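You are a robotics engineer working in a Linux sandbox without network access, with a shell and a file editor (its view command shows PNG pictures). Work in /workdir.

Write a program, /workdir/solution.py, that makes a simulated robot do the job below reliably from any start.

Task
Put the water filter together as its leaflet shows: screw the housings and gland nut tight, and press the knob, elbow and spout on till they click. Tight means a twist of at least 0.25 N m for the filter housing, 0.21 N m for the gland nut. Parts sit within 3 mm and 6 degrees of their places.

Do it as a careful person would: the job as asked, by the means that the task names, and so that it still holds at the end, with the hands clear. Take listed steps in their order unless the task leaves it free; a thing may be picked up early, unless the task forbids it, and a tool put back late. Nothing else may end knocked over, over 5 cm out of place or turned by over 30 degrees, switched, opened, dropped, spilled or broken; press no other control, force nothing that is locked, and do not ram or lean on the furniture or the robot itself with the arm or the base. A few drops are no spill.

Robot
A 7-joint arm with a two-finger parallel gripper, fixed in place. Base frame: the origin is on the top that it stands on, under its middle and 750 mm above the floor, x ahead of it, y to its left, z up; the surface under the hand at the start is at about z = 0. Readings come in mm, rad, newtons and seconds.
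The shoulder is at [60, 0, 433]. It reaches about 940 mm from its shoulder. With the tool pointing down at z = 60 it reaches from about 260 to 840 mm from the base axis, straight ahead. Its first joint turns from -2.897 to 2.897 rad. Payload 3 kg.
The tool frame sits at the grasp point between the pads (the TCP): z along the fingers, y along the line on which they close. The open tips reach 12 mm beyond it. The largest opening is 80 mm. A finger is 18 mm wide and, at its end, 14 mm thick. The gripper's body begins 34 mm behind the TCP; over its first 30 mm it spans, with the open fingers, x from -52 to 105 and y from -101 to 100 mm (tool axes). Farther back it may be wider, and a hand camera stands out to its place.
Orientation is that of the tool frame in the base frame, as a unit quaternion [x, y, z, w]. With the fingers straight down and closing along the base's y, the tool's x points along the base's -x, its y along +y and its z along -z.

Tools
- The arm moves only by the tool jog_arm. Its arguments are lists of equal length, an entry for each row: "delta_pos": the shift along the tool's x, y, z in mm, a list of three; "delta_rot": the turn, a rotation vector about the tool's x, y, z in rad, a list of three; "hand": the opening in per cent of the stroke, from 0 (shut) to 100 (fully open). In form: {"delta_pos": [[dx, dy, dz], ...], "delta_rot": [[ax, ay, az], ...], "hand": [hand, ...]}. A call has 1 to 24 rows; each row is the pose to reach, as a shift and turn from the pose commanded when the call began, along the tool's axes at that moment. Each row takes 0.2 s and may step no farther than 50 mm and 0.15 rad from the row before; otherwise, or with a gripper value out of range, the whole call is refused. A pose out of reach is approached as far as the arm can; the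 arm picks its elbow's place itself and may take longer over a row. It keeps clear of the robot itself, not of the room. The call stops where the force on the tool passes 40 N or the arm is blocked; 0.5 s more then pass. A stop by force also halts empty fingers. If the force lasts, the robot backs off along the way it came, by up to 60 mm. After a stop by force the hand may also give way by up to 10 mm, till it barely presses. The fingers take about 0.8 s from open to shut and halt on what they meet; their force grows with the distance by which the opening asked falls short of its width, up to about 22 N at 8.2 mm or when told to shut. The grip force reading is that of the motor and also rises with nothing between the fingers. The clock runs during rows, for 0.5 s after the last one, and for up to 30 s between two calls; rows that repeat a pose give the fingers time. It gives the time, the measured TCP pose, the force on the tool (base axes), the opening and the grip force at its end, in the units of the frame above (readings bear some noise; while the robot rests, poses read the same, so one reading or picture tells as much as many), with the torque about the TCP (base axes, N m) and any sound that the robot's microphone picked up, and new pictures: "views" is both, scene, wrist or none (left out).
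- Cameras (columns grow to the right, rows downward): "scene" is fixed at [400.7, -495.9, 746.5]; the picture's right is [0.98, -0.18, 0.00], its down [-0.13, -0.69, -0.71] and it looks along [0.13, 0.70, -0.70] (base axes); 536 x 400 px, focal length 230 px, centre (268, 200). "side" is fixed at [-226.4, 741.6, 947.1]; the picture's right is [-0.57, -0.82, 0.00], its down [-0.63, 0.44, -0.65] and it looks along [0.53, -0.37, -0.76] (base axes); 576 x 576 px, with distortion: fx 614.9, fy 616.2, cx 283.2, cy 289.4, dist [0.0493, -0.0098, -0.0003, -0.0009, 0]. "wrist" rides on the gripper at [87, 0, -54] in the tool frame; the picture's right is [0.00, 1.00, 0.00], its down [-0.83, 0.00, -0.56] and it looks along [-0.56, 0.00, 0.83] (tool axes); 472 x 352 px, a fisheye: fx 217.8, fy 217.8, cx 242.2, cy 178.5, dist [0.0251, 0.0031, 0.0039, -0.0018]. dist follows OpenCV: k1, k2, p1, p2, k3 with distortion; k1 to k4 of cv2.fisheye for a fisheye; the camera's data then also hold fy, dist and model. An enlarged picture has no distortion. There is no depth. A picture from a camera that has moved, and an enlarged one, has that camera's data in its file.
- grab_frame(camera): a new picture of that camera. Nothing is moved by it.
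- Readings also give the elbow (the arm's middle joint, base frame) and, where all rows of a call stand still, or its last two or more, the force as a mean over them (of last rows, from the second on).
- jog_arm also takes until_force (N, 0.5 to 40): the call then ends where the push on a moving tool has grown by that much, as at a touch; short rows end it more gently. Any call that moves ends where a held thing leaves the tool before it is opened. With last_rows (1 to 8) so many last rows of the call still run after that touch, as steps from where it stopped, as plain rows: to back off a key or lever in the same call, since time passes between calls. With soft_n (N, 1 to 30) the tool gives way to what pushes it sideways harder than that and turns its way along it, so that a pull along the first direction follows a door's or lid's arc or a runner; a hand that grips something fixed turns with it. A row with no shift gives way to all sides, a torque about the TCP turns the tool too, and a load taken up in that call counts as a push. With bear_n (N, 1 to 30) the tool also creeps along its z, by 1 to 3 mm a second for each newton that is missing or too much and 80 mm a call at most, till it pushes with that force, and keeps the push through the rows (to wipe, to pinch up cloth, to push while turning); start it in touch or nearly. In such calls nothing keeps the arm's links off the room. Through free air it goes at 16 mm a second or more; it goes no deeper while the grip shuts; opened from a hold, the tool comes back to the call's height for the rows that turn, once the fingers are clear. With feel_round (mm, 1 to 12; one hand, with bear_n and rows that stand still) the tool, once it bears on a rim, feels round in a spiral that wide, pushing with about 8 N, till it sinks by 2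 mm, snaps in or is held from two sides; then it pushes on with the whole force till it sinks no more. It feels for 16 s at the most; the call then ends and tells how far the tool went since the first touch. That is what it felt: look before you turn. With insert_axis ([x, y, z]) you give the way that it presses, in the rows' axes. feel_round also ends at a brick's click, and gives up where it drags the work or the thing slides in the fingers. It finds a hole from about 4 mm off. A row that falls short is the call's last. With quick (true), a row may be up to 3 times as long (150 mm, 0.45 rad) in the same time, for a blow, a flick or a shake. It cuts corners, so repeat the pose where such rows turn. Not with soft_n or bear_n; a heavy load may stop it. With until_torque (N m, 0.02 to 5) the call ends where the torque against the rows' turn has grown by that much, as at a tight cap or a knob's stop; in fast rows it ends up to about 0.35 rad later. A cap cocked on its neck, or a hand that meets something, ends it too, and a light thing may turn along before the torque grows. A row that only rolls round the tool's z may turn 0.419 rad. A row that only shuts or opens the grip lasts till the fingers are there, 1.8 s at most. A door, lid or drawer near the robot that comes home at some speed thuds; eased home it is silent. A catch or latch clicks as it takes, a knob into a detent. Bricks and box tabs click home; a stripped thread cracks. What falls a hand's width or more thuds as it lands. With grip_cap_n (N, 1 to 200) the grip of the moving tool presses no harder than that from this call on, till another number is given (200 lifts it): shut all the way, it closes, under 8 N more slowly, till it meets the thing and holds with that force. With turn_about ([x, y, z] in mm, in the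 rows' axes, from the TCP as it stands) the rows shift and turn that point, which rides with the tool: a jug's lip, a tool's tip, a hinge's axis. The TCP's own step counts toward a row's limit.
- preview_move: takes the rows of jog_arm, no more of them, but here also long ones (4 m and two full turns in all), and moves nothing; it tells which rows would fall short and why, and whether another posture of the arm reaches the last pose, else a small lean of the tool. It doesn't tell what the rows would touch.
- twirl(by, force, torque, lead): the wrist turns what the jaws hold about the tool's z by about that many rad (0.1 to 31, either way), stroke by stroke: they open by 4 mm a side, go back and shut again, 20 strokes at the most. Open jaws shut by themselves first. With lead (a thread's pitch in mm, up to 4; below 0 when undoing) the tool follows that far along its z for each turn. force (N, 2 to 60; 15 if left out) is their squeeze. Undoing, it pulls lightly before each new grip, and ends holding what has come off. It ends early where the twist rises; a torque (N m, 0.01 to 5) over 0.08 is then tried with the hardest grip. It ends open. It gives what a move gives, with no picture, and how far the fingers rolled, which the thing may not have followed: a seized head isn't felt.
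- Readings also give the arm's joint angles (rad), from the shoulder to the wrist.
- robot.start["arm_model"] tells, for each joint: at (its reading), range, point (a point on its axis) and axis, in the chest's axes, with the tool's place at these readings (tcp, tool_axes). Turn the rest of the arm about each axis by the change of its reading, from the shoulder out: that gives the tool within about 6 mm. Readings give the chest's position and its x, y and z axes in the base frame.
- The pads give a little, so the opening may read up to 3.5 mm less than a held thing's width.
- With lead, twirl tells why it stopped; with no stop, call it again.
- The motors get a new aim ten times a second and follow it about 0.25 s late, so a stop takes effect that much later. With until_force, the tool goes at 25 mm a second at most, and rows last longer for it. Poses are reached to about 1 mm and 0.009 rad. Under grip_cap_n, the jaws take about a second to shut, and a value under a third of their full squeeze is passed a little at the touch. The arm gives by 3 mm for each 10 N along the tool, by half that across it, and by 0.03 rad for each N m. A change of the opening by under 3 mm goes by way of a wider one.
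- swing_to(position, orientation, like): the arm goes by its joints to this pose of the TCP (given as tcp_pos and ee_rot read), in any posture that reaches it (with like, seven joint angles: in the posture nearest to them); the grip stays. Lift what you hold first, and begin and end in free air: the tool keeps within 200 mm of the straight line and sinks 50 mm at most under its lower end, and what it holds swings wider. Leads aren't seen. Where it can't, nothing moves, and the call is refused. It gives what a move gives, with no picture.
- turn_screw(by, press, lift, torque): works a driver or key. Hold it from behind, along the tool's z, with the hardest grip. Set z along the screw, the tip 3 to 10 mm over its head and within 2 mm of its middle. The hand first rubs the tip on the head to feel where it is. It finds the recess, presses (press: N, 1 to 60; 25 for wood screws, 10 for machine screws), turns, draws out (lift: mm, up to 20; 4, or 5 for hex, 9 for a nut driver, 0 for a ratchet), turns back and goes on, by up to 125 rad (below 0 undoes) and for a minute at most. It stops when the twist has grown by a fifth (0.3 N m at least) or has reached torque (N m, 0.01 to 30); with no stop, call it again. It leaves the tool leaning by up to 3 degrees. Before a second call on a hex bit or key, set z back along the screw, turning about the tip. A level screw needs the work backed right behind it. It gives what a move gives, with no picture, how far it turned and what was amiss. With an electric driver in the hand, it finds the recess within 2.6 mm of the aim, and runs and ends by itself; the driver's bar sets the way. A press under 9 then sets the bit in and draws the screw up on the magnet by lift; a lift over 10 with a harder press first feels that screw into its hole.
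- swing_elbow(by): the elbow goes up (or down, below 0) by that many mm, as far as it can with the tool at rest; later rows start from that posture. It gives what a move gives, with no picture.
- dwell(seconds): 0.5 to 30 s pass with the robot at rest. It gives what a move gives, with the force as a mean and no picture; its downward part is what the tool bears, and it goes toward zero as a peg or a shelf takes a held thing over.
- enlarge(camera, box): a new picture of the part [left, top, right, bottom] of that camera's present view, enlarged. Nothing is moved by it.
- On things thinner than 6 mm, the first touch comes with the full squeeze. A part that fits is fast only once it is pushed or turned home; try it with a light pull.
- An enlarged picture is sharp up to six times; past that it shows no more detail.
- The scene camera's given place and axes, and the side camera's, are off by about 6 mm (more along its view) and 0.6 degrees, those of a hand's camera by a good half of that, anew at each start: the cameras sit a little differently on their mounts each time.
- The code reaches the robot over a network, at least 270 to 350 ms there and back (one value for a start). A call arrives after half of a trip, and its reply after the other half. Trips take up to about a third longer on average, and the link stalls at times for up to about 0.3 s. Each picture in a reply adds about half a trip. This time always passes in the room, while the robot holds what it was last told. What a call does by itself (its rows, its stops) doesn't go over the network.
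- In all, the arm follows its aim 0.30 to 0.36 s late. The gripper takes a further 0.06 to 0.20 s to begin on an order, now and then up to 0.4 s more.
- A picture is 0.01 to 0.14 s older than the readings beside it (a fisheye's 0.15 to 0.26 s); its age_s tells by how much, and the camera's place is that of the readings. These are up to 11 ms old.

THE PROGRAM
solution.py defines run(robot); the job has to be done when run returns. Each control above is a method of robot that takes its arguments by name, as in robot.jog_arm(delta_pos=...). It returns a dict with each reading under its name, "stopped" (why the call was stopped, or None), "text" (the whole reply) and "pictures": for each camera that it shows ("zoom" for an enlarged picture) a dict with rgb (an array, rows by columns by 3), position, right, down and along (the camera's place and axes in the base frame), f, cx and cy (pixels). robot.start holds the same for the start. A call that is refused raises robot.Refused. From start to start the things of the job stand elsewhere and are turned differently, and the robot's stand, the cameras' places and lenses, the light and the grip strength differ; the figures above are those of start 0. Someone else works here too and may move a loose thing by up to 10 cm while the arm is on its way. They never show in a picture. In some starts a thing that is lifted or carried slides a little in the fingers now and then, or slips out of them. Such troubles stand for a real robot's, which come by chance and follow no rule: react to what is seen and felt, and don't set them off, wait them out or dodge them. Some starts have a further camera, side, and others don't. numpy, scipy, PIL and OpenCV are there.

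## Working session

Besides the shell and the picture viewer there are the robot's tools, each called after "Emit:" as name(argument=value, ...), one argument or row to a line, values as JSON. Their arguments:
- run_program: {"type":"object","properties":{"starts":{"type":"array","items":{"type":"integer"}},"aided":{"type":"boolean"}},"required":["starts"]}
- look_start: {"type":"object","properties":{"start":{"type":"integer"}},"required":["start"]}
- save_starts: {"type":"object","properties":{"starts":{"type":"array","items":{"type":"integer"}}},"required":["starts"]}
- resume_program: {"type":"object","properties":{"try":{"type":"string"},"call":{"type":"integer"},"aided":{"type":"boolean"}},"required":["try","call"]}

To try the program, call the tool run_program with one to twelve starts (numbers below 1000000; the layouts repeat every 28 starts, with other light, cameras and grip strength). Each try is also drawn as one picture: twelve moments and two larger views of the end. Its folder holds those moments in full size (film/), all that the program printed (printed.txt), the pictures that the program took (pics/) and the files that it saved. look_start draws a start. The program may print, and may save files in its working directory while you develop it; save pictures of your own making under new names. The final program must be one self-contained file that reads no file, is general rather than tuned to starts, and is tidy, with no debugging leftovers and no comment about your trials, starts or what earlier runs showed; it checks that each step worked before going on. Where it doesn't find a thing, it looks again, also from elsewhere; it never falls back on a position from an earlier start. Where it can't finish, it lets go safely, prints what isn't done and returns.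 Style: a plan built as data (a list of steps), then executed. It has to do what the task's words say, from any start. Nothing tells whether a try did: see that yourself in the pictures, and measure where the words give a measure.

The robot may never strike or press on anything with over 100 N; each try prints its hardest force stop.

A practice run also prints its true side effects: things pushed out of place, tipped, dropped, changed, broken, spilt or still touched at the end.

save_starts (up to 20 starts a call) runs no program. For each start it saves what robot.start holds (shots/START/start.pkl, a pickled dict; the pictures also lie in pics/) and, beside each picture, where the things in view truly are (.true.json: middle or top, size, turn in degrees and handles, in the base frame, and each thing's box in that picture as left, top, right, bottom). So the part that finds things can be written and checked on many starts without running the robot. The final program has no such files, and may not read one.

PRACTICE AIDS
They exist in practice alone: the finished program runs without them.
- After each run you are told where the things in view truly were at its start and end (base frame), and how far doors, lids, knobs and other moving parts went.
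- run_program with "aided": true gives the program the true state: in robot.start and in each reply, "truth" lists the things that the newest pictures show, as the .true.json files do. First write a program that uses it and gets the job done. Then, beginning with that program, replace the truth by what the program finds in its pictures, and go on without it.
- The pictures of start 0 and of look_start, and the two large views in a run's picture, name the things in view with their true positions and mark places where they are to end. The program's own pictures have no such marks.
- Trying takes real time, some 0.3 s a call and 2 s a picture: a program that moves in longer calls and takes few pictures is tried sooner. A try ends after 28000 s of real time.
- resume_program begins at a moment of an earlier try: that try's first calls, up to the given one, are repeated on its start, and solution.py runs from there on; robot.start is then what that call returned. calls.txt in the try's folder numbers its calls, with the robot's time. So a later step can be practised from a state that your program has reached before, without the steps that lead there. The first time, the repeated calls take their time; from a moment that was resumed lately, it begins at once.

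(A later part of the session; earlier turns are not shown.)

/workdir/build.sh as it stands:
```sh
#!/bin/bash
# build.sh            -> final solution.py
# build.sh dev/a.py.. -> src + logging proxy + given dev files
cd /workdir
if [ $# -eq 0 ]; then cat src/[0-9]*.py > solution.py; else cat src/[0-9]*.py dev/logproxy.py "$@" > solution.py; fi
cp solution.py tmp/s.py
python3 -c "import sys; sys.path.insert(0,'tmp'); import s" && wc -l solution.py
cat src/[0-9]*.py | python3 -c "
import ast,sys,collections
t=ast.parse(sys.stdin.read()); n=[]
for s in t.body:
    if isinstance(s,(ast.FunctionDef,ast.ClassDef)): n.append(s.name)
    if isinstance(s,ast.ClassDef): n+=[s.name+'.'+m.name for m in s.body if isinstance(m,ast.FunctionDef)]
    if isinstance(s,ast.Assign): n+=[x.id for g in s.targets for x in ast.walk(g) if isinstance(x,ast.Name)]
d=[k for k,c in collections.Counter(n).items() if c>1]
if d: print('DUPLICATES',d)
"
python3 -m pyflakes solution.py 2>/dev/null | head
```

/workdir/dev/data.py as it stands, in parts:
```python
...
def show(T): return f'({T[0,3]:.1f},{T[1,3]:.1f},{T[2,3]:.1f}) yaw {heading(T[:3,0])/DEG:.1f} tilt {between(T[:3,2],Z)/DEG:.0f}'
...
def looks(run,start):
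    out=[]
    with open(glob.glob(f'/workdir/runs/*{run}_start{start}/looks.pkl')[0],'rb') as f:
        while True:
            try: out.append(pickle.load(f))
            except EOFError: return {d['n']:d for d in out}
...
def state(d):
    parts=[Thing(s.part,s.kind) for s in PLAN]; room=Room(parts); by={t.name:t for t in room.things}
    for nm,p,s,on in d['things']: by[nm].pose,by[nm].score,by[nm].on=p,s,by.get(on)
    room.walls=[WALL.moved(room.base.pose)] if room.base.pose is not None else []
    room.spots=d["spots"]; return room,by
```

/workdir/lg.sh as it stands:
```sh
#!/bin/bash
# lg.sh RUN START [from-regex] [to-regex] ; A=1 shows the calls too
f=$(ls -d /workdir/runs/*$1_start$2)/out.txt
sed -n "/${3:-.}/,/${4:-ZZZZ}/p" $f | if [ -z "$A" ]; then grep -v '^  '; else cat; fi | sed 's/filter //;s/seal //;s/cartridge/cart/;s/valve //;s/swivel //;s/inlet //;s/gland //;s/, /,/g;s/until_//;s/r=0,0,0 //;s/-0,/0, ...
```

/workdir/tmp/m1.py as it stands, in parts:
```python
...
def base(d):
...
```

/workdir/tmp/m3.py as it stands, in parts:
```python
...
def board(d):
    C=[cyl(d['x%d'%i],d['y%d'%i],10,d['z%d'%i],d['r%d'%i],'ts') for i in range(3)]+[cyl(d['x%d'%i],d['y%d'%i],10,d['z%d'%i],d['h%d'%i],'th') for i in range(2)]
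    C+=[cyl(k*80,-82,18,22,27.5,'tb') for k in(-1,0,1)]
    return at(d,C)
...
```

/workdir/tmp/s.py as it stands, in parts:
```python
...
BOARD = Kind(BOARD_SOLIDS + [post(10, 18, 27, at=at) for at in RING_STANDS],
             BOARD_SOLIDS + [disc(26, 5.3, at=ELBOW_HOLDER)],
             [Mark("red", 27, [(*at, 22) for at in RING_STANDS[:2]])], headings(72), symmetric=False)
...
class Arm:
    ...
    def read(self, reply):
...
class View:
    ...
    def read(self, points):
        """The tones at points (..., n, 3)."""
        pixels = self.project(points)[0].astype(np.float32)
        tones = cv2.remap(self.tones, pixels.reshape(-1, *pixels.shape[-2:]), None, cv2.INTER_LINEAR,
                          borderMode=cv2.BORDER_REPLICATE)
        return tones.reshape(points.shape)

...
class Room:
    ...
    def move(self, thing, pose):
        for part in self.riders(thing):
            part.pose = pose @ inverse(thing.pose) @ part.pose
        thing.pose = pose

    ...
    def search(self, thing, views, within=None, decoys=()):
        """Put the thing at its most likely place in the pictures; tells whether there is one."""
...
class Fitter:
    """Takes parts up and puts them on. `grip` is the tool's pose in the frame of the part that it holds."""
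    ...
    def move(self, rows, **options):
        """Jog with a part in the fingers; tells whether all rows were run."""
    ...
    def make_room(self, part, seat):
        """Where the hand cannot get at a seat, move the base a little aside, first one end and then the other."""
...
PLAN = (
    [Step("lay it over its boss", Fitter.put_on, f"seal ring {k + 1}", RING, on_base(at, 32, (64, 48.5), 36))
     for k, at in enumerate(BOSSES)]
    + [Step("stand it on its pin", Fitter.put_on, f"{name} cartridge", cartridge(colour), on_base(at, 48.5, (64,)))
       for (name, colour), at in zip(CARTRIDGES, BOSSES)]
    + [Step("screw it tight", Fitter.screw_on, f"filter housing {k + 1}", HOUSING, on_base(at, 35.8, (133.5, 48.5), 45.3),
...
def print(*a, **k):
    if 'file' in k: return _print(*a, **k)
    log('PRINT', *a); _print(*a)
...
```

```bash
cd /workdir; ./build.sh; cat > tmp/t35.py <<'E'
import sys; sys.path.insert(0,'dev')
from data import *
L=looks('045',57)
ks=[k for k in sorted(L) if L[k]['step']=='inlet elbow']; d=L[ks[0]]
for drop in ((),('black cartridge',),('filter housing 2',),('black cartridge','filter housing 2')):
    room,by=state(d); room.board.kind=BOARD; room.home=room.base.pose
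    for n in drop: by[n].pose=None
    f=Fitter.__new__(Fitter); f.room=room; f.shunned=[]
    f.swing_base=lambda h,m:(room.move(room.base,m@room.base.pose),print('   swing',h.name,show(room.base.pose)))
    print(drop,show(room.base.pose)); f.make_room(by['inlet elbow'],PLAN[12].seat)
E
python3 tmp/t35.py; ./lg.sh 045 57 | grep -n "STEP\|PREP\|PRINT" | head -24 | cut -c1-200
```

```text
1983 solution.py
() (288.7,214.9,-0.0) yaw 0.0 tilt 0
('black cartridge',) (288.7,214.9,-0.0) yaw 0.0 tilt 0
   swing filter housing 1 (288.9,223.4,-0.0) yaw -2.6 tilt 0
   swing filter housing 3 (289.1,231.8,-0.0) yaw -0.0 tilt 0
('filter housing 2',) (288.7,214.9,-0.0) yaw 0.0 tilt 0
('black cartridge', 'filter housing 2') (288.7,214.9,-0.0) yaw 0.0 tilt 0
   swing filter housing 1 (288.9,223.4,-0.0) yaw -2.6 tilt 0
   swing filter housing 3 (289.1,231.8,-0.0) yaw -0.0 tilt 0
17:STEP housing 1 #51 t80 cpu 28
18:PREP housing 1 at (44.6,449.6,-0.0 y0 t0.0) err [-1.4,-0.4,0.0] tilt 0 cost 10 lean 15 w54.6 to base cpu 0
30:STEP housing 3 #104 t296 cpu 30
31:PREP housing 3 at (-134.7,342.1,-0.0 y-0 t0.0) err [-0.7,0.1,0.0] tilt 0 cost 12 lean 15 w54.6 to base cpu 8
43:STEP elbow #159 t493 cpu 38
46:PREP elbow at (728.8,151.2,16.5 y-77 t103.2) err [-0.5,-0.1,-0.0] tilt 104 cost 120 lean 91 w16.0 to table cpu 7
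53:PREP elbow at (62.5,436.6,8.0 y77 t90.0) err [-1.1,0.3,-0.0] tilt 90 cost 111 lean 90 w10.0 to table cpu 5
61:PREP elbow at (61.5,436.4,8.0 y78 t90.0) err [-1.3,-0.1,-0.0] tilt 90 cost 111 lean 90 w10.0 to table cpu 4
68:PREP elbow at (62.0,437.4,8.0 y79 t90.0) err [-1.0,-0.3,-0.0] tilt 90 cost 111 lean 90 w10.0 to table cpu 3
75:PREP elbow at (62.3,437.3,8.0 y79 t90.0) err [-1.7,0.5,-0.0] tilt 90 cost 111 lean 90 w10.0 to table cpu 4
82:PREP elbow at (61.3,437.8,8.0 y79 t90.0) err [-1.8,-0.2,-0.0] tilt 90 cost 111 lean 90 w10.0 to table cpu 4
88:PRINT elbow: no grip on the inlet elbow suits its seat
92:PREP elbow at (62.5,437.9,8.0 y80 t90.0) err [-1.7,-0.3,-0.0] tilt 90 cost 110 lean 90 w10.0 to table cpu 4
99:PREP elbow at (60.9,438.4,8.0 y81 t90.0) err [-1.5,0.0,-0.0] tilt 90 cost 111 lean 90 w10.0 to table cpu 4
106:PREP elbow at (62.3,438.0,8.0 y81 t90.0) err [-1.2,0.4,-0.0] tilt 90 cost 111 lean 90 w15.0 to table cpu 5
113:PREP elbow at (54.2,430.1,8.0 y52 t90.0) err [-1.5,0.1,-0.0] tilt 90 cost 111 lean 90 w15.0 to table cpu 4
120:PREP elbow at (54.4,430.4,8.0 y52 t90.0) err [-1.2,0.3,-0.0] tilt 90 cost 111 lean 90 w15.0 to table cpu 3
127:PREP elbow at (54.4,430.4,8.0 y53 t90.0) err [-1.4,0.3,-0.0] tilt 90 cost 111 lean 90 w15.0 to table cpu 4
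133:PRINT elbow: no grip on the inlet elbow suits its seat
137:PREP elbow at (54.7,431.2,8.0 y54 t90.0) err [-1.4,-0.1,-0.0] tilt 90 cost 111 lean 90 w10.0 to table cpu 5
144:PREP elbow at (54.5,430.8,8.0 y54 t90.0) err [-0.9,0.3,-0.0] tilt 90 cost 111 lean 90 w15.0 to table cpu 5
151:PREP elbow at (55.6,431.2,8.0 y56 t90.0) err [-1.1,-0.4,-0.0] tilt 90 cost 111 lean 90 w15.0 to table cpu 5
158:PREP elbow at (56.1,431.9,8.0 y57 t90.0) err [-1.0,-0.0,-0.0] tilt 90 cost 111 lean 90 w15.0 to table cpu 5
169:PREP elbow at (55.5,431.2,8.0 y58 t90.0) err [-0.8,0.1,-0.0] tilt 90 cost 112 lean 90 w15.0 to table cpu 4
```

```bash
cd /workdir; for s in 41 46 28; do echo == $s; awk '/STEP gland nut/{p=1} /STEP valve knob/{p=0} p' runs/044_start$s/out.txt | grep -v "^[A-Z]" | tail -42 | head -38 | sed -E 's/ d=[^ ]+//; s/ p [^ ]+//; s/ > t[0-9]+//' | cut -c1-135 | awk 'NR>10'; done; cat dev/logproxy.py | head -50
```

```text
== 41
  #403 jog_a n=13 r=-0.588,-0,-0.809 h=0.0 grip_cap_n=32 F -0.6,0.9,0.7 M 0.06,-0.01,-0.03 g 29.7 q -1.46,0.54,0.06,2.69,0.09,0.54,-3.1
  #404 jog_a n=14 r=0.588,0,0.809 h=0.0 until_torque=0.31 F 2.2,-1.2,0.8 M 0.02,0.05,0.01 g 29.7 q -1.99,0.58,0.39,2.77,0.87,0.36,-3.13
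  #405 jog_a n=13 r=-0.588,-0,-0.809 h=0.0 grip_cap_n=32 F 3,0.8,0.7 M -0.01,-0.03,0.01 g 29.8 q -1.47,0.54,0.07,2.69,0.09,0.54,-3.1   
  #406 jog_a n=14 r=0.588,0,0.809 h=0.0 until_torque=0.31 F -0.4,1.7,5.5 M -0.14,-0.27,0.04 g 29.4 q -2,0.58,0.39,2.77,0.87,0.36,-3.13 
  #407 jog_a n=13 r=-0.588,-0,-0.809 h=0.0 grip_cap_n=32 F -0.7,-0.4,-0.6 M -0.03,0.02,0.01 g 29.2 q -1.47,0.54,0.07,2.69,0.08,0.54,-3.
  #408 jog_a n=14 r=0.588,0,0.809 h=0.0 until_torque=0.31 F -1.2,3.1,0.5 M 0.05,0.02,0.02 g 29.2 q -2,0.58,0.39,2.77,0.87,0.36,-3.13   
  #409 jog_a n=13 r=-0.588,-0,-0.809 h=0.0 grip_cap_n=32 F 1.2,0.3,0.1 M 0.01,0,0.01 g 29.4 q -1.47,0.54,0.07,2.69,0.08,0.54,-3.1   yaw
  #410 jog_a n=14 r=0.588,0,0.809 h=0.0 until_torque=0.31 F -3.4,1.9,-0.4 M -0.01,-0.03,0.01 g 29.4 q -2.02,0.58,0.4,2.77,0.84,0.35,-3.
  #411 jog_a n=13 r=-0.588,-0,-0.809 h=0.0 grip_cap_n=32 F 3.1,-0.1,0.6 M 0.04,-0.04,0.02 g 29.8 q -1.49,0.54,0.08,2.7,0.07,0.53,-3.09 
  #412 jog_a n=14 r=0.588,0,0.809 h=0.0 until_torque=0.31 F 1.8,-0.3,4.5 M -0.01,0.01,0.02 g 29.8 q -2.03,0.58,0.41,2.77,0.84,0.34,-3.1
  #413 jog_a n=13 r=-0.588,-0,-0.809 h=0.0 grip_cap_n=32 F 0.1,0.1,0.6 M 0,-0.01,0.03 g 29.9 q -1.48,0.54,0.08,2.69,0.06,0.54,-3.08   y
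  #414 jog_a n=14 r=0.588,0,0.809 h=0.0 until_torque=0.31 F 1.9,0.6,4.2 M 0.1,-0.02,0.01 g 29.9 q -2.03,0.58,0.41,2.77,0.83,0.35,-3.1  
  #415 jog_a n=13 r=-0.588,-0,-0.809 h=0.0 grip_cap_n=32 F -1.4,0.1,-0.6 M -0.01,-0.01,-0.04 g 30.0 q -1.49,0.54,0.08,2.7,0.06,0.53,-3.
  #416 jog_a n=14 r=0.588,0,0.809 h=0.0 until_torque=0.31 F 2.3,-0.8,0.9 M 0.11,0.01,-0.01 g 30.0 q -2.04,0.59,0.42,2.77,0.83,0.34,-3.1
  #417 jog_a n=13 r=-0.588,-0,-0.809 h=0.0 grip_cap_n=32 F -0.2,0,-0.1 M 0.04,0.01,0.04 g 30.0 q -1.5,0.55,0.09,2.69,0.06,0.53,-3.08   
  #418 jog_a n=14 r=0.588,0,0.809 h=0.0 until_torque=0.31 F -1.9,1.7,0.9 M 0,0.01,-0.02 g 30.0 q -2.04,0.59,0.42,2.77,0.83,0.34,-3.1   
  #419 jog_a n=13 r=-0.588,-0,-0.809 h=0.0 grip_cap_n=32 F 0.7,-0.4,-0.2 M 0.01,0.04,-0.01 g 30.0 q -1.49,0.55,0.08,2.69,0.05,0.54,-3.0
  #420 jog_a n=14 r=0.588,0,0.809 h=0.0 until_torque=0.31 F 1.5,-0.4,0.4 M 0.08,-0.09,-0.04 g 30.0 q -2.04,0.59,0.42,2.77,0.82,0.34,-3.
  #421 jog_a n=13 r=-0.588,-0,-0.809 h=0.0 grip_cap_n=32 F 1.7,0.6,0.5 M -0.02,-0.01,0.07 g 30.0 q -1.49,0.55,0.09,2.69,0.05,0.53,-3.07
  #422 jog_a n=14 r=0.588,0,0.809 h=0.0 until_torque=0.31 F 2.6,-1.1,3.5 M 0.05,-0.02,0.01 g 30.0 q -2.04,0.59,0.42,2.77,0.81,0.34,-3.0
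  #423 jog_a n=13 r=-0.588,-0,-0.809 h=0.0 grip_cap_n=32 F -3.8,0.1,0.5 M 0.07,-0.06,-0.05 g 30.0 q -1.5,0.55,0.09,2.7,0.05,0.52,-3.07 
  #424 jog_a n=14 r=0.588,0,0.809 h=0.0 until_torque=0.31 F 1.7,-1.8,3.6 M -0.03,0.04,0 g 30.2 q -2.05,0.6,0.43,2.77,0.81,0.33,-3.09   
  #425 jog_a n=13 r=-0.588,-0,-0.809 h=0.0 grip_cap_n=32 F 0.6,0.7,-0.7 M -0.02,0.04,0.01 g 30.0 q -1.5,0.55,0.09,2.69,0.05,0.53,-3.07 
  #426 jog_a n=14 r=0.588,0,0.809 h=0.0 until_torque=0.31 F 1.4,-1.4,2.6 M -0.06,0.04,0.02 g 30.0 q -2.06,0.6,0.44,2.77,0.81,0.32,-3.09
  #427 jog_a n=13 r=-0.588,-0,-0.809 h=0.0 grip_cap_n=32 F -0.4,-1.1,0.2 M 0.01,0.02,-0.03 g 29.5 q -1.51,0.55,0.09,2.69,0.04,0.53,-3.0
  #428 jog_a n=14 r=0.588,0,0.809 h=0.0 until_torque=0.31 F 0.5,-1.1,0.1 M 0.02,-0.01,0.1 g 29.5 q -2.06,0.6,0.44,2.77,0.81,0.32,-3.09 
  #429 jog_a n=13 r=-0.588,-0,-0.809 h=0.0 grip_cap_n=32 F -3,0.3,1 M 0,0.01,0.02 g 29.3 q -1.5,0.55,0.09,2.69,0.04,0.53,-3.06   yaw 10
  #430 jog_a n=14 r=0.588,0,0.809 h=0.0 until_torque=0.31 F -0.3,-0.9,-0.4 M -0.08,0.12,-0.28 g 29.3 q -1.57,0.55,0.13,2.7,0.14,0.51,-3
== 46
  #541 jog_a n=4 r=-0.147,-0,0.202 h=0.0 until_torque=0.31 F 2.1,-0.4,-0.5 M -0.05,-0.04,0.03 g 30.5 q -1.06,0.54,0.04,2.78,0.9,0.5,-0.
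  #542 jog_a n=7 r=0.147,-0,-0.202 h=0.0 grip_cap_n=32 F 1.9,-0.1,-0.3 M 0.01,0,0.04 g 29.5 q -0.94,0.54,-0.02,2.77,0.71,0.5,-0.2   yaw
  #543 jog_a n=4 r=-0.147,-0,0.202 h=0.0 until_torque=0.31 F 1.2,0.5,2 M -0.14,0.07,0.03 g 29.5 q -1.06,0.54,0.04,2.78,0.91,0.5,-0.22  
  #544 jog_a n=7 r=0.147,-0,-0.202 h=0.0 grip_cap_n=32 F 0.5,0.8,0.6 M 0,0.01,-0.03 g 30.4 q -0.94,0.54,-0.02,2.77,0.71,0.5,-0.2   yaw 
  #545 jog_a n=4 r=-0.147,-0,0.202 h=0.0 until_torque=0.31 F -1.1,-1.6,2.9 M 0.05,0.03,0.01 g 30.4 q -1.05,0.54,0.03,2.78,0.91,0.49,-0.
  #546 jog_a n=7 r=0.147,-0,-0.202 h=0.0 grip_cap_n=32 F 2.7,0.5,0 M -0.02,0,0.01 g 29.7 q -0.94,0.54,-0.02,2.77,0.72,0.5,-0.2   yaw -7
  #547 jog_a n=4 r=-0.147,-0,0.202 h=0.0 until_torque=0.31 F 3.1,-0.1,3.3 M 0.03,0.03,0.04 g 29.7 q -1.05,0.54,0.04,2.78,0.92,0.49,-0.2
  #548 jog_a n=7 r=0.147,-0,-0.202 h=0.0 grip_cap_n=32 F -2.1,0.5,-1.4 M 0,0.04,0.05 g 30.2 q -0.94,0.54,-0.02,2.77,0.72,0.5,-0.21   ya
  #549 jog_a n=4 r=-0.147,-0,0.202 h=0.0 until_torque=0.31 F -1.4,0.5,1.4 M 0.03,-0.02,0 g 30.2 q -1.05,0.54,0.03,2.78,0.92,0.5,-0.22  
  #550 jog_a n=7 r=0.147,-0,-0.202 h=0.0 grip_cap_n=32 F -0.6,-0.9,-0.1 M 0.04,0,-0.01 g 29.4 q -0.93,0.54,-0.03,2.77,0.72,0.5,-0.21   
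  #551 jog_a n=4 r=-0.147,-0,0.202 h=0.0 until_torque=0.31 F -0.9,1.4,3.6 M 0,0.01,0.01 g 29.4 q -1.05,0.54,0.03,2.78,0.92,0.5,-0.22   
  #552 jog_a n=7 r=0.147,-0,-0.202 h=0.0 grip_cap_n=32 F -1.3,-0.6,-0.4 M 0.07,-0.03,0.03 g 30.4 q -0.93,0.54,-0.03,2.77,0.72,0.5,-0.21
  #553 jog_a n=4 r=-0.147,-0,0.202 h=0.0 until_torque=0.31 F 1.3,-0.4,3.8 M -0.02,0.03,0.03 g 30.4 q -1.05,0.54,0.03,2.78,0.92,0.5,-0.2
  #554 jog_a n=7 r=0.147,-0,-0.202 h=0.0 grip_cap_n=32 F -2.3,0.8,0.3 M 0.03,0.05,0.06 g 29.5 q -0.93,0.54,-0.03,2.77,0.73,0.5,-0.21   
  #555 jog_a n=4 r=-0.147,-0,0.202 h=0.0 until_torque=0.31 F 0.9,1.3,3.7 M 0.03,0.07,0.02 g 29.5 q -1.04,0.54,0.03,2.78,0.92,0.5,-0.23 
  #556 jog_a n=7 r=0.147,-0,-0.202 h=0.0 grip_cap_n=32 F -0.8,-0.3,1.1 M -0.02,0.07,-0.01 g 30.2 q -0.92,0.54,-0.03,2.77,0.73,0.5,-0.21
  #557 jog_a n=4 r=-0.147,-0,0.202 h=0.0 until_torque=0.31 F 1,0.6,-0.1 M 0,0.04,0.07 g 30.2 q -1.04,0.54,0.02,2.78,0.92,0.5,-0.22   ya
  #558 jog_a n=7 r=0.147,-0,-0.202 h=0.0 grip_cap_n=32 F -0.4,0.7,0.9 M -0.04,0.04,0.02 g 29.5 q -0.92,0.54,-0.03,2.77,0.73,0.5,-0.21  
  #559 jog_a n=4 r=-0.147,-0,0.202 h=0.0 until_torque=0.31 F -2.7,1.8,0.6 M 0.04,0.02,-0.01 g 29.5 q -1.03,0.54,0.02,2.78,0.92,0.5,-0.2
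  #560 jog_a n=7 r=0.147,-0,-0.202 h=0.0 grip_cap_n=32 F -0.2,-0.2,0.5 M -0.04,0.06,0.01 g 30.0 q -0.92,0.54,-0.03,2.77,0.73,0.5,-0.21 
  #561 jog_a n=4 r=-0.147,-0,0.202 h=0.0 until_torque=0.31 F 0.4,0,0.7 M 0.03,0.06,0.31 g 30.0 q -1.03,0.54,0.02,2.77,0.92,0.5,-0.23   
  #562 jog_a n=7 r=0.147,-0,-0.202 h=0.0 grip_cap_n=32 F 0.4,-0.3,0.3 M 0.05,0.06,-0.03 g 29.9 q -0.92,0.54,-0.04,2.76,0.73,0.51,-0.22 
  #563 jog_a n=2 r=-0.029,-0,0.04 h=0.0 F 0.7,0.2,0.3 M 0.07,-0.03,0.25 g 29.9 q -0.94,0.54,-0.03,2.77,0.76,0.51,-0.22   yaw 173.0
  #564 jog_a n=2 r=-0.03,0,0.041 h=0.0 F 1.2,0.6,0.5 M -0.07,-0.08,0.33 g 29.8 q -0.96,0.54,-0.02,2.77,0.8,0.51,-0.22   yaw 170.0
  #565 jog_a n=2 r=-0.029,-0,0.04 h=0.0 F -1.3,-4,0.7 M -0.03,-0.08,0.24 g 30.0 q -0.98,0.54,-0.01,2.77,0.84,0.51,-0.22   yaw 169.0
  #566 jog_a n=2 r=-0.03,-0,0.041 h=0.0 F -2.3,-2.7,1.5 M 0.06,-0.06,0.31 g 30.1 q -1.01,0.54,0,2.77,0.88,0.5,-0.23   yaw 169.0
  #567 jog_a n=2 r=-0.029,-0,0.04 h=0.0 F -0.4,-2.1,2.3 M 0.03,0.07,0.23 g 30.2 q -1.06,0.54,0.04,2.78,0.91,0.49,-0.22   yaw 169.0
  #568 jog_a n=7 r=0.147,-0,-0.202 h=0.0 grip_cap_n=32 F 3.2,0.4,2 M -0.14,-0.1,0.06 g 29.7 q -0.94,0.54,-0.02,2.77,0.72,0.5,-0.21   ya
== 28
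  #463 jog_a n=6 r=-0.265,-0,0.364 h=0.0 until_torque=0.31 F 0.1,0.9,4.9 M 0.03,0.07,-0.01 g 30.1 q -0.28,0.64,0.51,2.77,1.67,0.31,-0.4
  #464 jog_a n=8 r=0.265,-0,-0.364 h=0.0 grip_cap_n=32 F -2.9,1.2,0.1 M 0.01,-0.03,-0.01 g 30.2 q -0.07,0.58,0.39,2.79,1.07,0.35,-0.11 
  #465 jog_a n=6 r=-0.265,-0,0.364 h=0.0 until_torque=0.31 F -0.5,-3.5,-0.3 M -0.04,-0.05,-0.06 g 30.2 q -0.3,0.65,0.53,2.77,1.67,0.29,
  #466 jog_a n=8 r=0.265,-0,-0.364 h=0.0 grip_cap_n=32 F 0.3,-0.5,0.3 M 0.05,0.01,0.02 g 30.1 q -0.09,0.58,0.41,2.8,1.07,0.33,-0.12   y
  #467 jog_a n=6 r=-0.265,-0,0.364 h=0.0 until_torque=0.31 F -0.6,4.7,4.6 M -0.06,0.03,0.03 g 30.1 q -0.35,0.67,0.56,2.77,1.66,0.26,-0.
  #468 jog_a n=8 r=0.265,-0,-0.364 h=0.0 grip_cap_n=32 F 0.1,0.1,0.6 M -0.02,0.01,0.01 g 30.0 q -0.11,0.59,0.42,2.79,1.04,0.32,-0.1   y
  #469 jog_a n=6 r=-0.265,-0,0.364 h=0.0 until_torque=0.31 F -1.6,-3.4,3.7 M 0.03,0.02,0.07 g 30.0 q -0.39,0.69,0.59,2.77,1.67,0.24,-0.
  #470 jog_a n=8 r=0.265,-0,-0.364 h=0.0 grip_cap_n=32 F -0.2,-0.8,1 M 0.03,-0.02,-0.03 g 29.8 q -0.13,0.59,0.44,2.8,1.02,0.32,-0.09   
  #471 jog_a n=6 r=-0.265,-0,0.364 h=0.0 until_torque=0.31 F -1,-0.9,4.3 M 0.03,-0.17,0.04 g 29.7 q -0.43,0.7,0.62,2.77,1.65,0.21,-0.43
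  #472 jog_a n=8 r=0.265,-0,-0.364 h=0.0 grip_cap_n=32 F 1.2,-0.4,0.1 M -0.01,0.04,0.04 g 29.5 q -0.15,0.6,0.45,2.8,1.01,0.3,-0.08   ya
  #473 jog_a n=6 r=-0.265,-0,0.364 h=0.0 until_torque=0.31 F -0.9,-4,0 M 0.04,0.05,0 g 29.5 q -0.49,0.74,0.67,2.76,1.66,0.15,-0.45   ya
  #474 jog_a n=8 r=0.265,-0,-0.364 h=0.0 grip_cap_n=32 F 0.7,0.2,0.4 M 0.02,-0.02,-0.02 g 29.9 q -0.18,0.61,0.47,2.81,0.98,0.29,-0.06  
  #475 jog_a n=6 r=-0.265,-0,0.364 h=0.0 until_torque=0.31 F -1.8,1.3,8.2 M -0.01,-0.19,0.02 g 29.9 q -0.57,0.78,0.72,2.76,1.61,0.09,-0
  #476 jog_a n=8 r=0.265,-0,-0.364 h=0.0 grip_cap_n=32 F -0.3,0.3,0.6 M 0.02,-0.06,0.01 g 30.2 q -0.2,0.61,0.48,2.81,0.95,0.28,-0.03   
  #477 jog_a n=6 r=-0.265,-0,0.364 h=0.0 until_torque=0.31 F 5.4,2.2,5.7 M -0.06,0.1,0.01 g 30.2 q -0.63,0.82,0.76,2.76,1.63,0.04,-0.48
  #478 jog_a n=8 r=0.265,-0,-0.364 h=0.0 grip_cap_n=32 F -1.3,-0.5,-0.1 M 0.06,0.13,-0.02 g 30.4 q -0.22,0.62,0.49,2.81,0.94,0.27,-0.02
  #479 jog_a n=6 r=-0.265,-0,0.364 h=0.0 until_torque=0.31 F 1.5,-0.1,3.8 M -0.02,0.05,0.01 g 30.4 q -0.7,0.87,0.8,2.75,1.6,-0.02,-0.47
  #480 jog_a n=8 r=0.265,-0,-0.364 h=0.0 grip_cap_n=32 F -0.3,0,0.8 M 0.08,0.05,-0.05 g 30.3 q -0.22,0.62,0.5,2.81,0.92,0.27,-0.02   ya
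  #481 jog_a n=6 r=-0.265,-0,0.364 h=0.0 until_torque=0.31 F 2,0.3,9.4 M -0.03,-0.08,0.07 g 30.3 q -0.7,0.88,0.81,2.75,1.59,-0.04,-0.48
  #482 jog_a n=8 r=0.265,-0,-0.364 h=0.0 grip_cap_n=32 F 3.2,-0.3,-1 M 0.01,-0.05,0 g 29.8 q -0.23,0.62,0.49,2.81,0.91,0.28,-0.01   yaw
  #483 jog_a n=6 r=-0.265,-0,0.364 h=0.0 until_torque=0.31 F 0.6,0.1,0.4 M -0.02,0.04,-0.24 g 29.3 q -0.48,0.72,0.67,2.81,1.2,0.13,-0.1
  #484 jog_a n=2 r=-0.027,-0.002,0.042 h=0.0 F 0.5,-2.3,3.4 M 0.09,-0.01,0.14 g 29.3 q -0.52,0.74,0.7,2.81,1.25,0.1,-0.18   yaw 109.0
  #485 jog_a n=2 r=-0.03,-0,0.04 h=0.0 F -1.2,1,0.5 M -0.03,-0.17,0.25 g 29.3 q -0.59,0.78,0.74,2.8,1.32,0.05,-0.23   yaw 107.0
  #486 jog_a n=2 r=-0.029,-0,0.041 h=0.0 F 1.6,-0.6,8.3 M -0.06,-0.07,0.47 g 29.3 q -0.66,0.84,0.79,2.79,1.4,-0.01,-0.3   yaw 105.0
  #487 jog_a n=2 r=-0.022,-0,0.03 h=0.0 F 3.4,-1.2,4.6 M -0.09,-0.17,0.31 g 29.9 q -0.76,0.93,0.85,2.76,1.51,-0.11,-0.44   yaw 104.0
  #488 jog_a n=8 r=0.264,-0,-0.364 h=0.0 grip_cap_n=32 F -0.6,-1.2,3 M 0.08,-0.18,0.09 g 29.5 q -0.22,0.61,0.49,2.81,0.9,0.27,-0   yaw 
  #489 jog_a n=2 r=-0.029,-0,0.041 h=0.0 F -0.7,-2.6,3.5 M 0.02,0.01,0.36 g 30.1 q -0.26,0.63,0.52,2.81,0.95,0.25,-0.02   yaw 104.0
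  #490 jog_a n=2 r=-0.03,-0,0.04 h=0.0 F 0.3,-0.6,2.6 M 0,-0.03,0.33 g 30.2 q -0.3,0.64,0.55,2.82,1,0.22,-0.04   yaw 103.0


# ======== DEV: logging proxy
import pickle, sys, time, traceback
np.set_printoptions(precision=2, suppress=True, linewidth=220)
OUT = None
def log(*a):
    global OUT
    if OUT is None: OUT = open('out.txt', 'w')
    print(*a, file=OUT); OUT.flush()
KEYS = ('time_s','tcp_pos','ee_rot','wrist_force','moment','finger_gap','grasp_force','joint angles','elbow','chest position','chest axes')
class Proxy:
    def __init__(s, robot):
        s._r = robot; s.start = robot.start; s.Refused = robot.Refused; s.n = 0; s.truth = robot.start.get('truth'); s.last = robot.start
    def __getattr__(s, name):
        fn = getattr(s._r, name)
        def call(**kw):
            short = {k: (np.round(v, 2).tolist() if isinstance(v, (list, float)) else v) for k, v in kw.items() if k not in ('delta_pos', 'delta_rot', 'hand', 'orientation', 'like')}
            if 'hand' in kw: short = dict(n=len(kw['hand']), d=np.round(kw['delta_pos'][-1], 1).tolist(), r=np.round(kw['delta_rot'][-1], 3).tolist(), h=round(kw['hand'][-1] * .8, 1), **short)
            s.n += 1
            if s.n > globals().get('DEV', {}).get('calls', 1500): raise RuntimeError('dev: call budget')
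            try: r = fn(**kw)
            except s.Refused as e:
                log(f'  #{s.n} {name} {short} REFUSED {e}'); raise
            if 'truth' in r: s.truth = r['truth']
            if 'tcp_pos' in r:
                s.last = r
                extra = [l[:150] for l in r['text'].split('\n') if l.split(':')[0] not in KEYS + ('mean force', 'stops so far') and 'joints allow a turn' not in l and not l.startswith('stopped')]
                st = str(r['stopped'] or '').replace('the force on the tool changed by as much as was asked', 'TOUCH').replace("; the commanded pose now lies on the row's line, as far along as the tool got", '').replace('stopped in ', '')
                f = lambda v: ','.join('%g' % x for x in v)
                log(f"  #{s.n} {name[:5]} {' '.join(f'{k}={f(v) if isinstance(v, list) else v}' for k, v in short.items() if k != 'position')} > t{r['time_s']:.0f} p {f(r['tcp_pos'])} F {f(r['wrist_force'])} M {f(r['moment'])} g {r['finger_gap']} q {f(np.round(r['joint angles'], 2))}", st, extra or '', *[f"yaw {t['yaw']}" for t in s.truth or [] if 'nut' in t['name'] and DEV.get('step') == 'gland nut'])
            elif 'heard' in r.get('text', ''): log('  pic', [l for l in r['text'].split('\n') if 'heard' in l])
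            return r
        return call
```

```bash
cd /workdir; cat > tmp/t36.py <<'E'
import sys,re,glob
for d in sorted(glob.glob(f'runs/{sys.argv[1]}_*')):
    t=open(d+'/out.txt').read()
    if 'STEP valve knob' not in t: continue
    seg=t[t.index('STEP gland nut'):t.index('STEP valve knob')]
    g=re.findall(r'GRIP gland nut True.*force ([\d.]+)',seg)
    R=[(float(m[1]),float(m[2])) for l in seg.splitlines() if 'grip_cap' not in l and 'h=0.0' in l for m in [re.search(r' M [^,]+,[^,]+,(\S+) .*yaw (\S+)',l)] if m]
    i=next((k for k in range(len(R)) if R[k][0]>0.2 and k>len(R)-45),len(R)-5)
    print(d[9:],g[-1:],' '.join(f'{y:.0f}:{m:.2f}' for m,y in R[i-2:][:26]),'n',len(R)-i,'end',R[-1][1])
E
python3 tmp/t36.py 044
```

```text
start28 ['39.8'] 110:-0.24 109:0.14 107:0.25 105:0.47 104:0.31 104:0.36 103:0.33 103:0.26 103:0.26 n 7 end 103.0
start31 ['39.9'] 104:0.04 47:0.02 -11:0.27 -13:0.22 -13:0.15 -14:0.12 -14:0.18 -14:0.14 -14:0.04 -14:0.19 -15:0.27 -16:0.21 -18:0.48 -20:0.37 -20:0.21 -21:0.32 -21:0.25 -21:0.29 n 16 end -21.0
start41 ['34.1'] 99:-0.28 97:0.20 95:0.52 n 1 end 95.0
start45 ['24.0'] 119:0.01 105:0.07 94:0.22 92:0.15 89:0.36 87:0.48 85:0.48 n 5 end 85.0
start46 ['25.1'] -157:0.07 -172:-0.01 175:0.31 173:0.25 170:0.33 169:0.24 169:0.31 169:0.23 168:0.42 166:0.50 n 8 end 166.0
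start48 ['21.8'] 164:0.17 163:0.18 163:0.23 163:0.23 163:0.15 163:0.05 162:0.14 161:0.05 161:-0.21 160:0.29 160:0.39 159:0.18 159:0.21 159:0.28 158:0.25 158:0.25 158:0.22 158:0.15 158:0.22 158:0.23 158:0.33 157:0.34 157:0.25 157:0.38 n 22 end 157.0
start53 ['40.1'] -175:0.12 -175:0.11 -175:0.28 -176:0.22 -176:0.18 -176:0.12 -176:0.05 -176:0.23 -177:0.24 -177:0.25 -177:0.16 -177:0.05 -177:0.12 -178:0.15 -178:0.13 -178:0.07 -178:0.08 -178:0.09 -179:0.09 -179:0.15 -179:0.13 -179:-0.27 -179:0.27 -180:0.18 -180:0.22 -180:0.15 n 43 end 176.0
start54 ['41.0'] 177:0.01 120:-0.06 112:0.43 111:0.51 n 2 end 111.0
start55 ['43.2'] -149:0.00 -149:0.15 -155:0.33 -155:0.20 -155:0.19 -155:0.10 -156:0.22 -156:0.08 -156:0.01 -156:0.06 -156:-0.01 -157:-0.09 -158:0.32 -158:0.28 -159:0.32 -159:0.18 -159:0.25 -159:0.17 -159:0.20 -159:0.04 -159:-0.03 -159:0.12 -159:0.24 -160:0.36 -160:0.26 n 23 end -160.0
start57 ['27.2'] 158:0.09 158:-0.25 157:0.43 157:0.27 156:0.24 156:0.24 156:0.26 156:0.16 156:0.20 156:0.09 156:0.08 156:0.07 156:-0.26 156:0.31 155:0.37 155:0.24 155:0.26 n 15 end 155.0
```

```bash
cd /workdir; ./build.sh dev/full.py
```

```text
2090 solution.py
```

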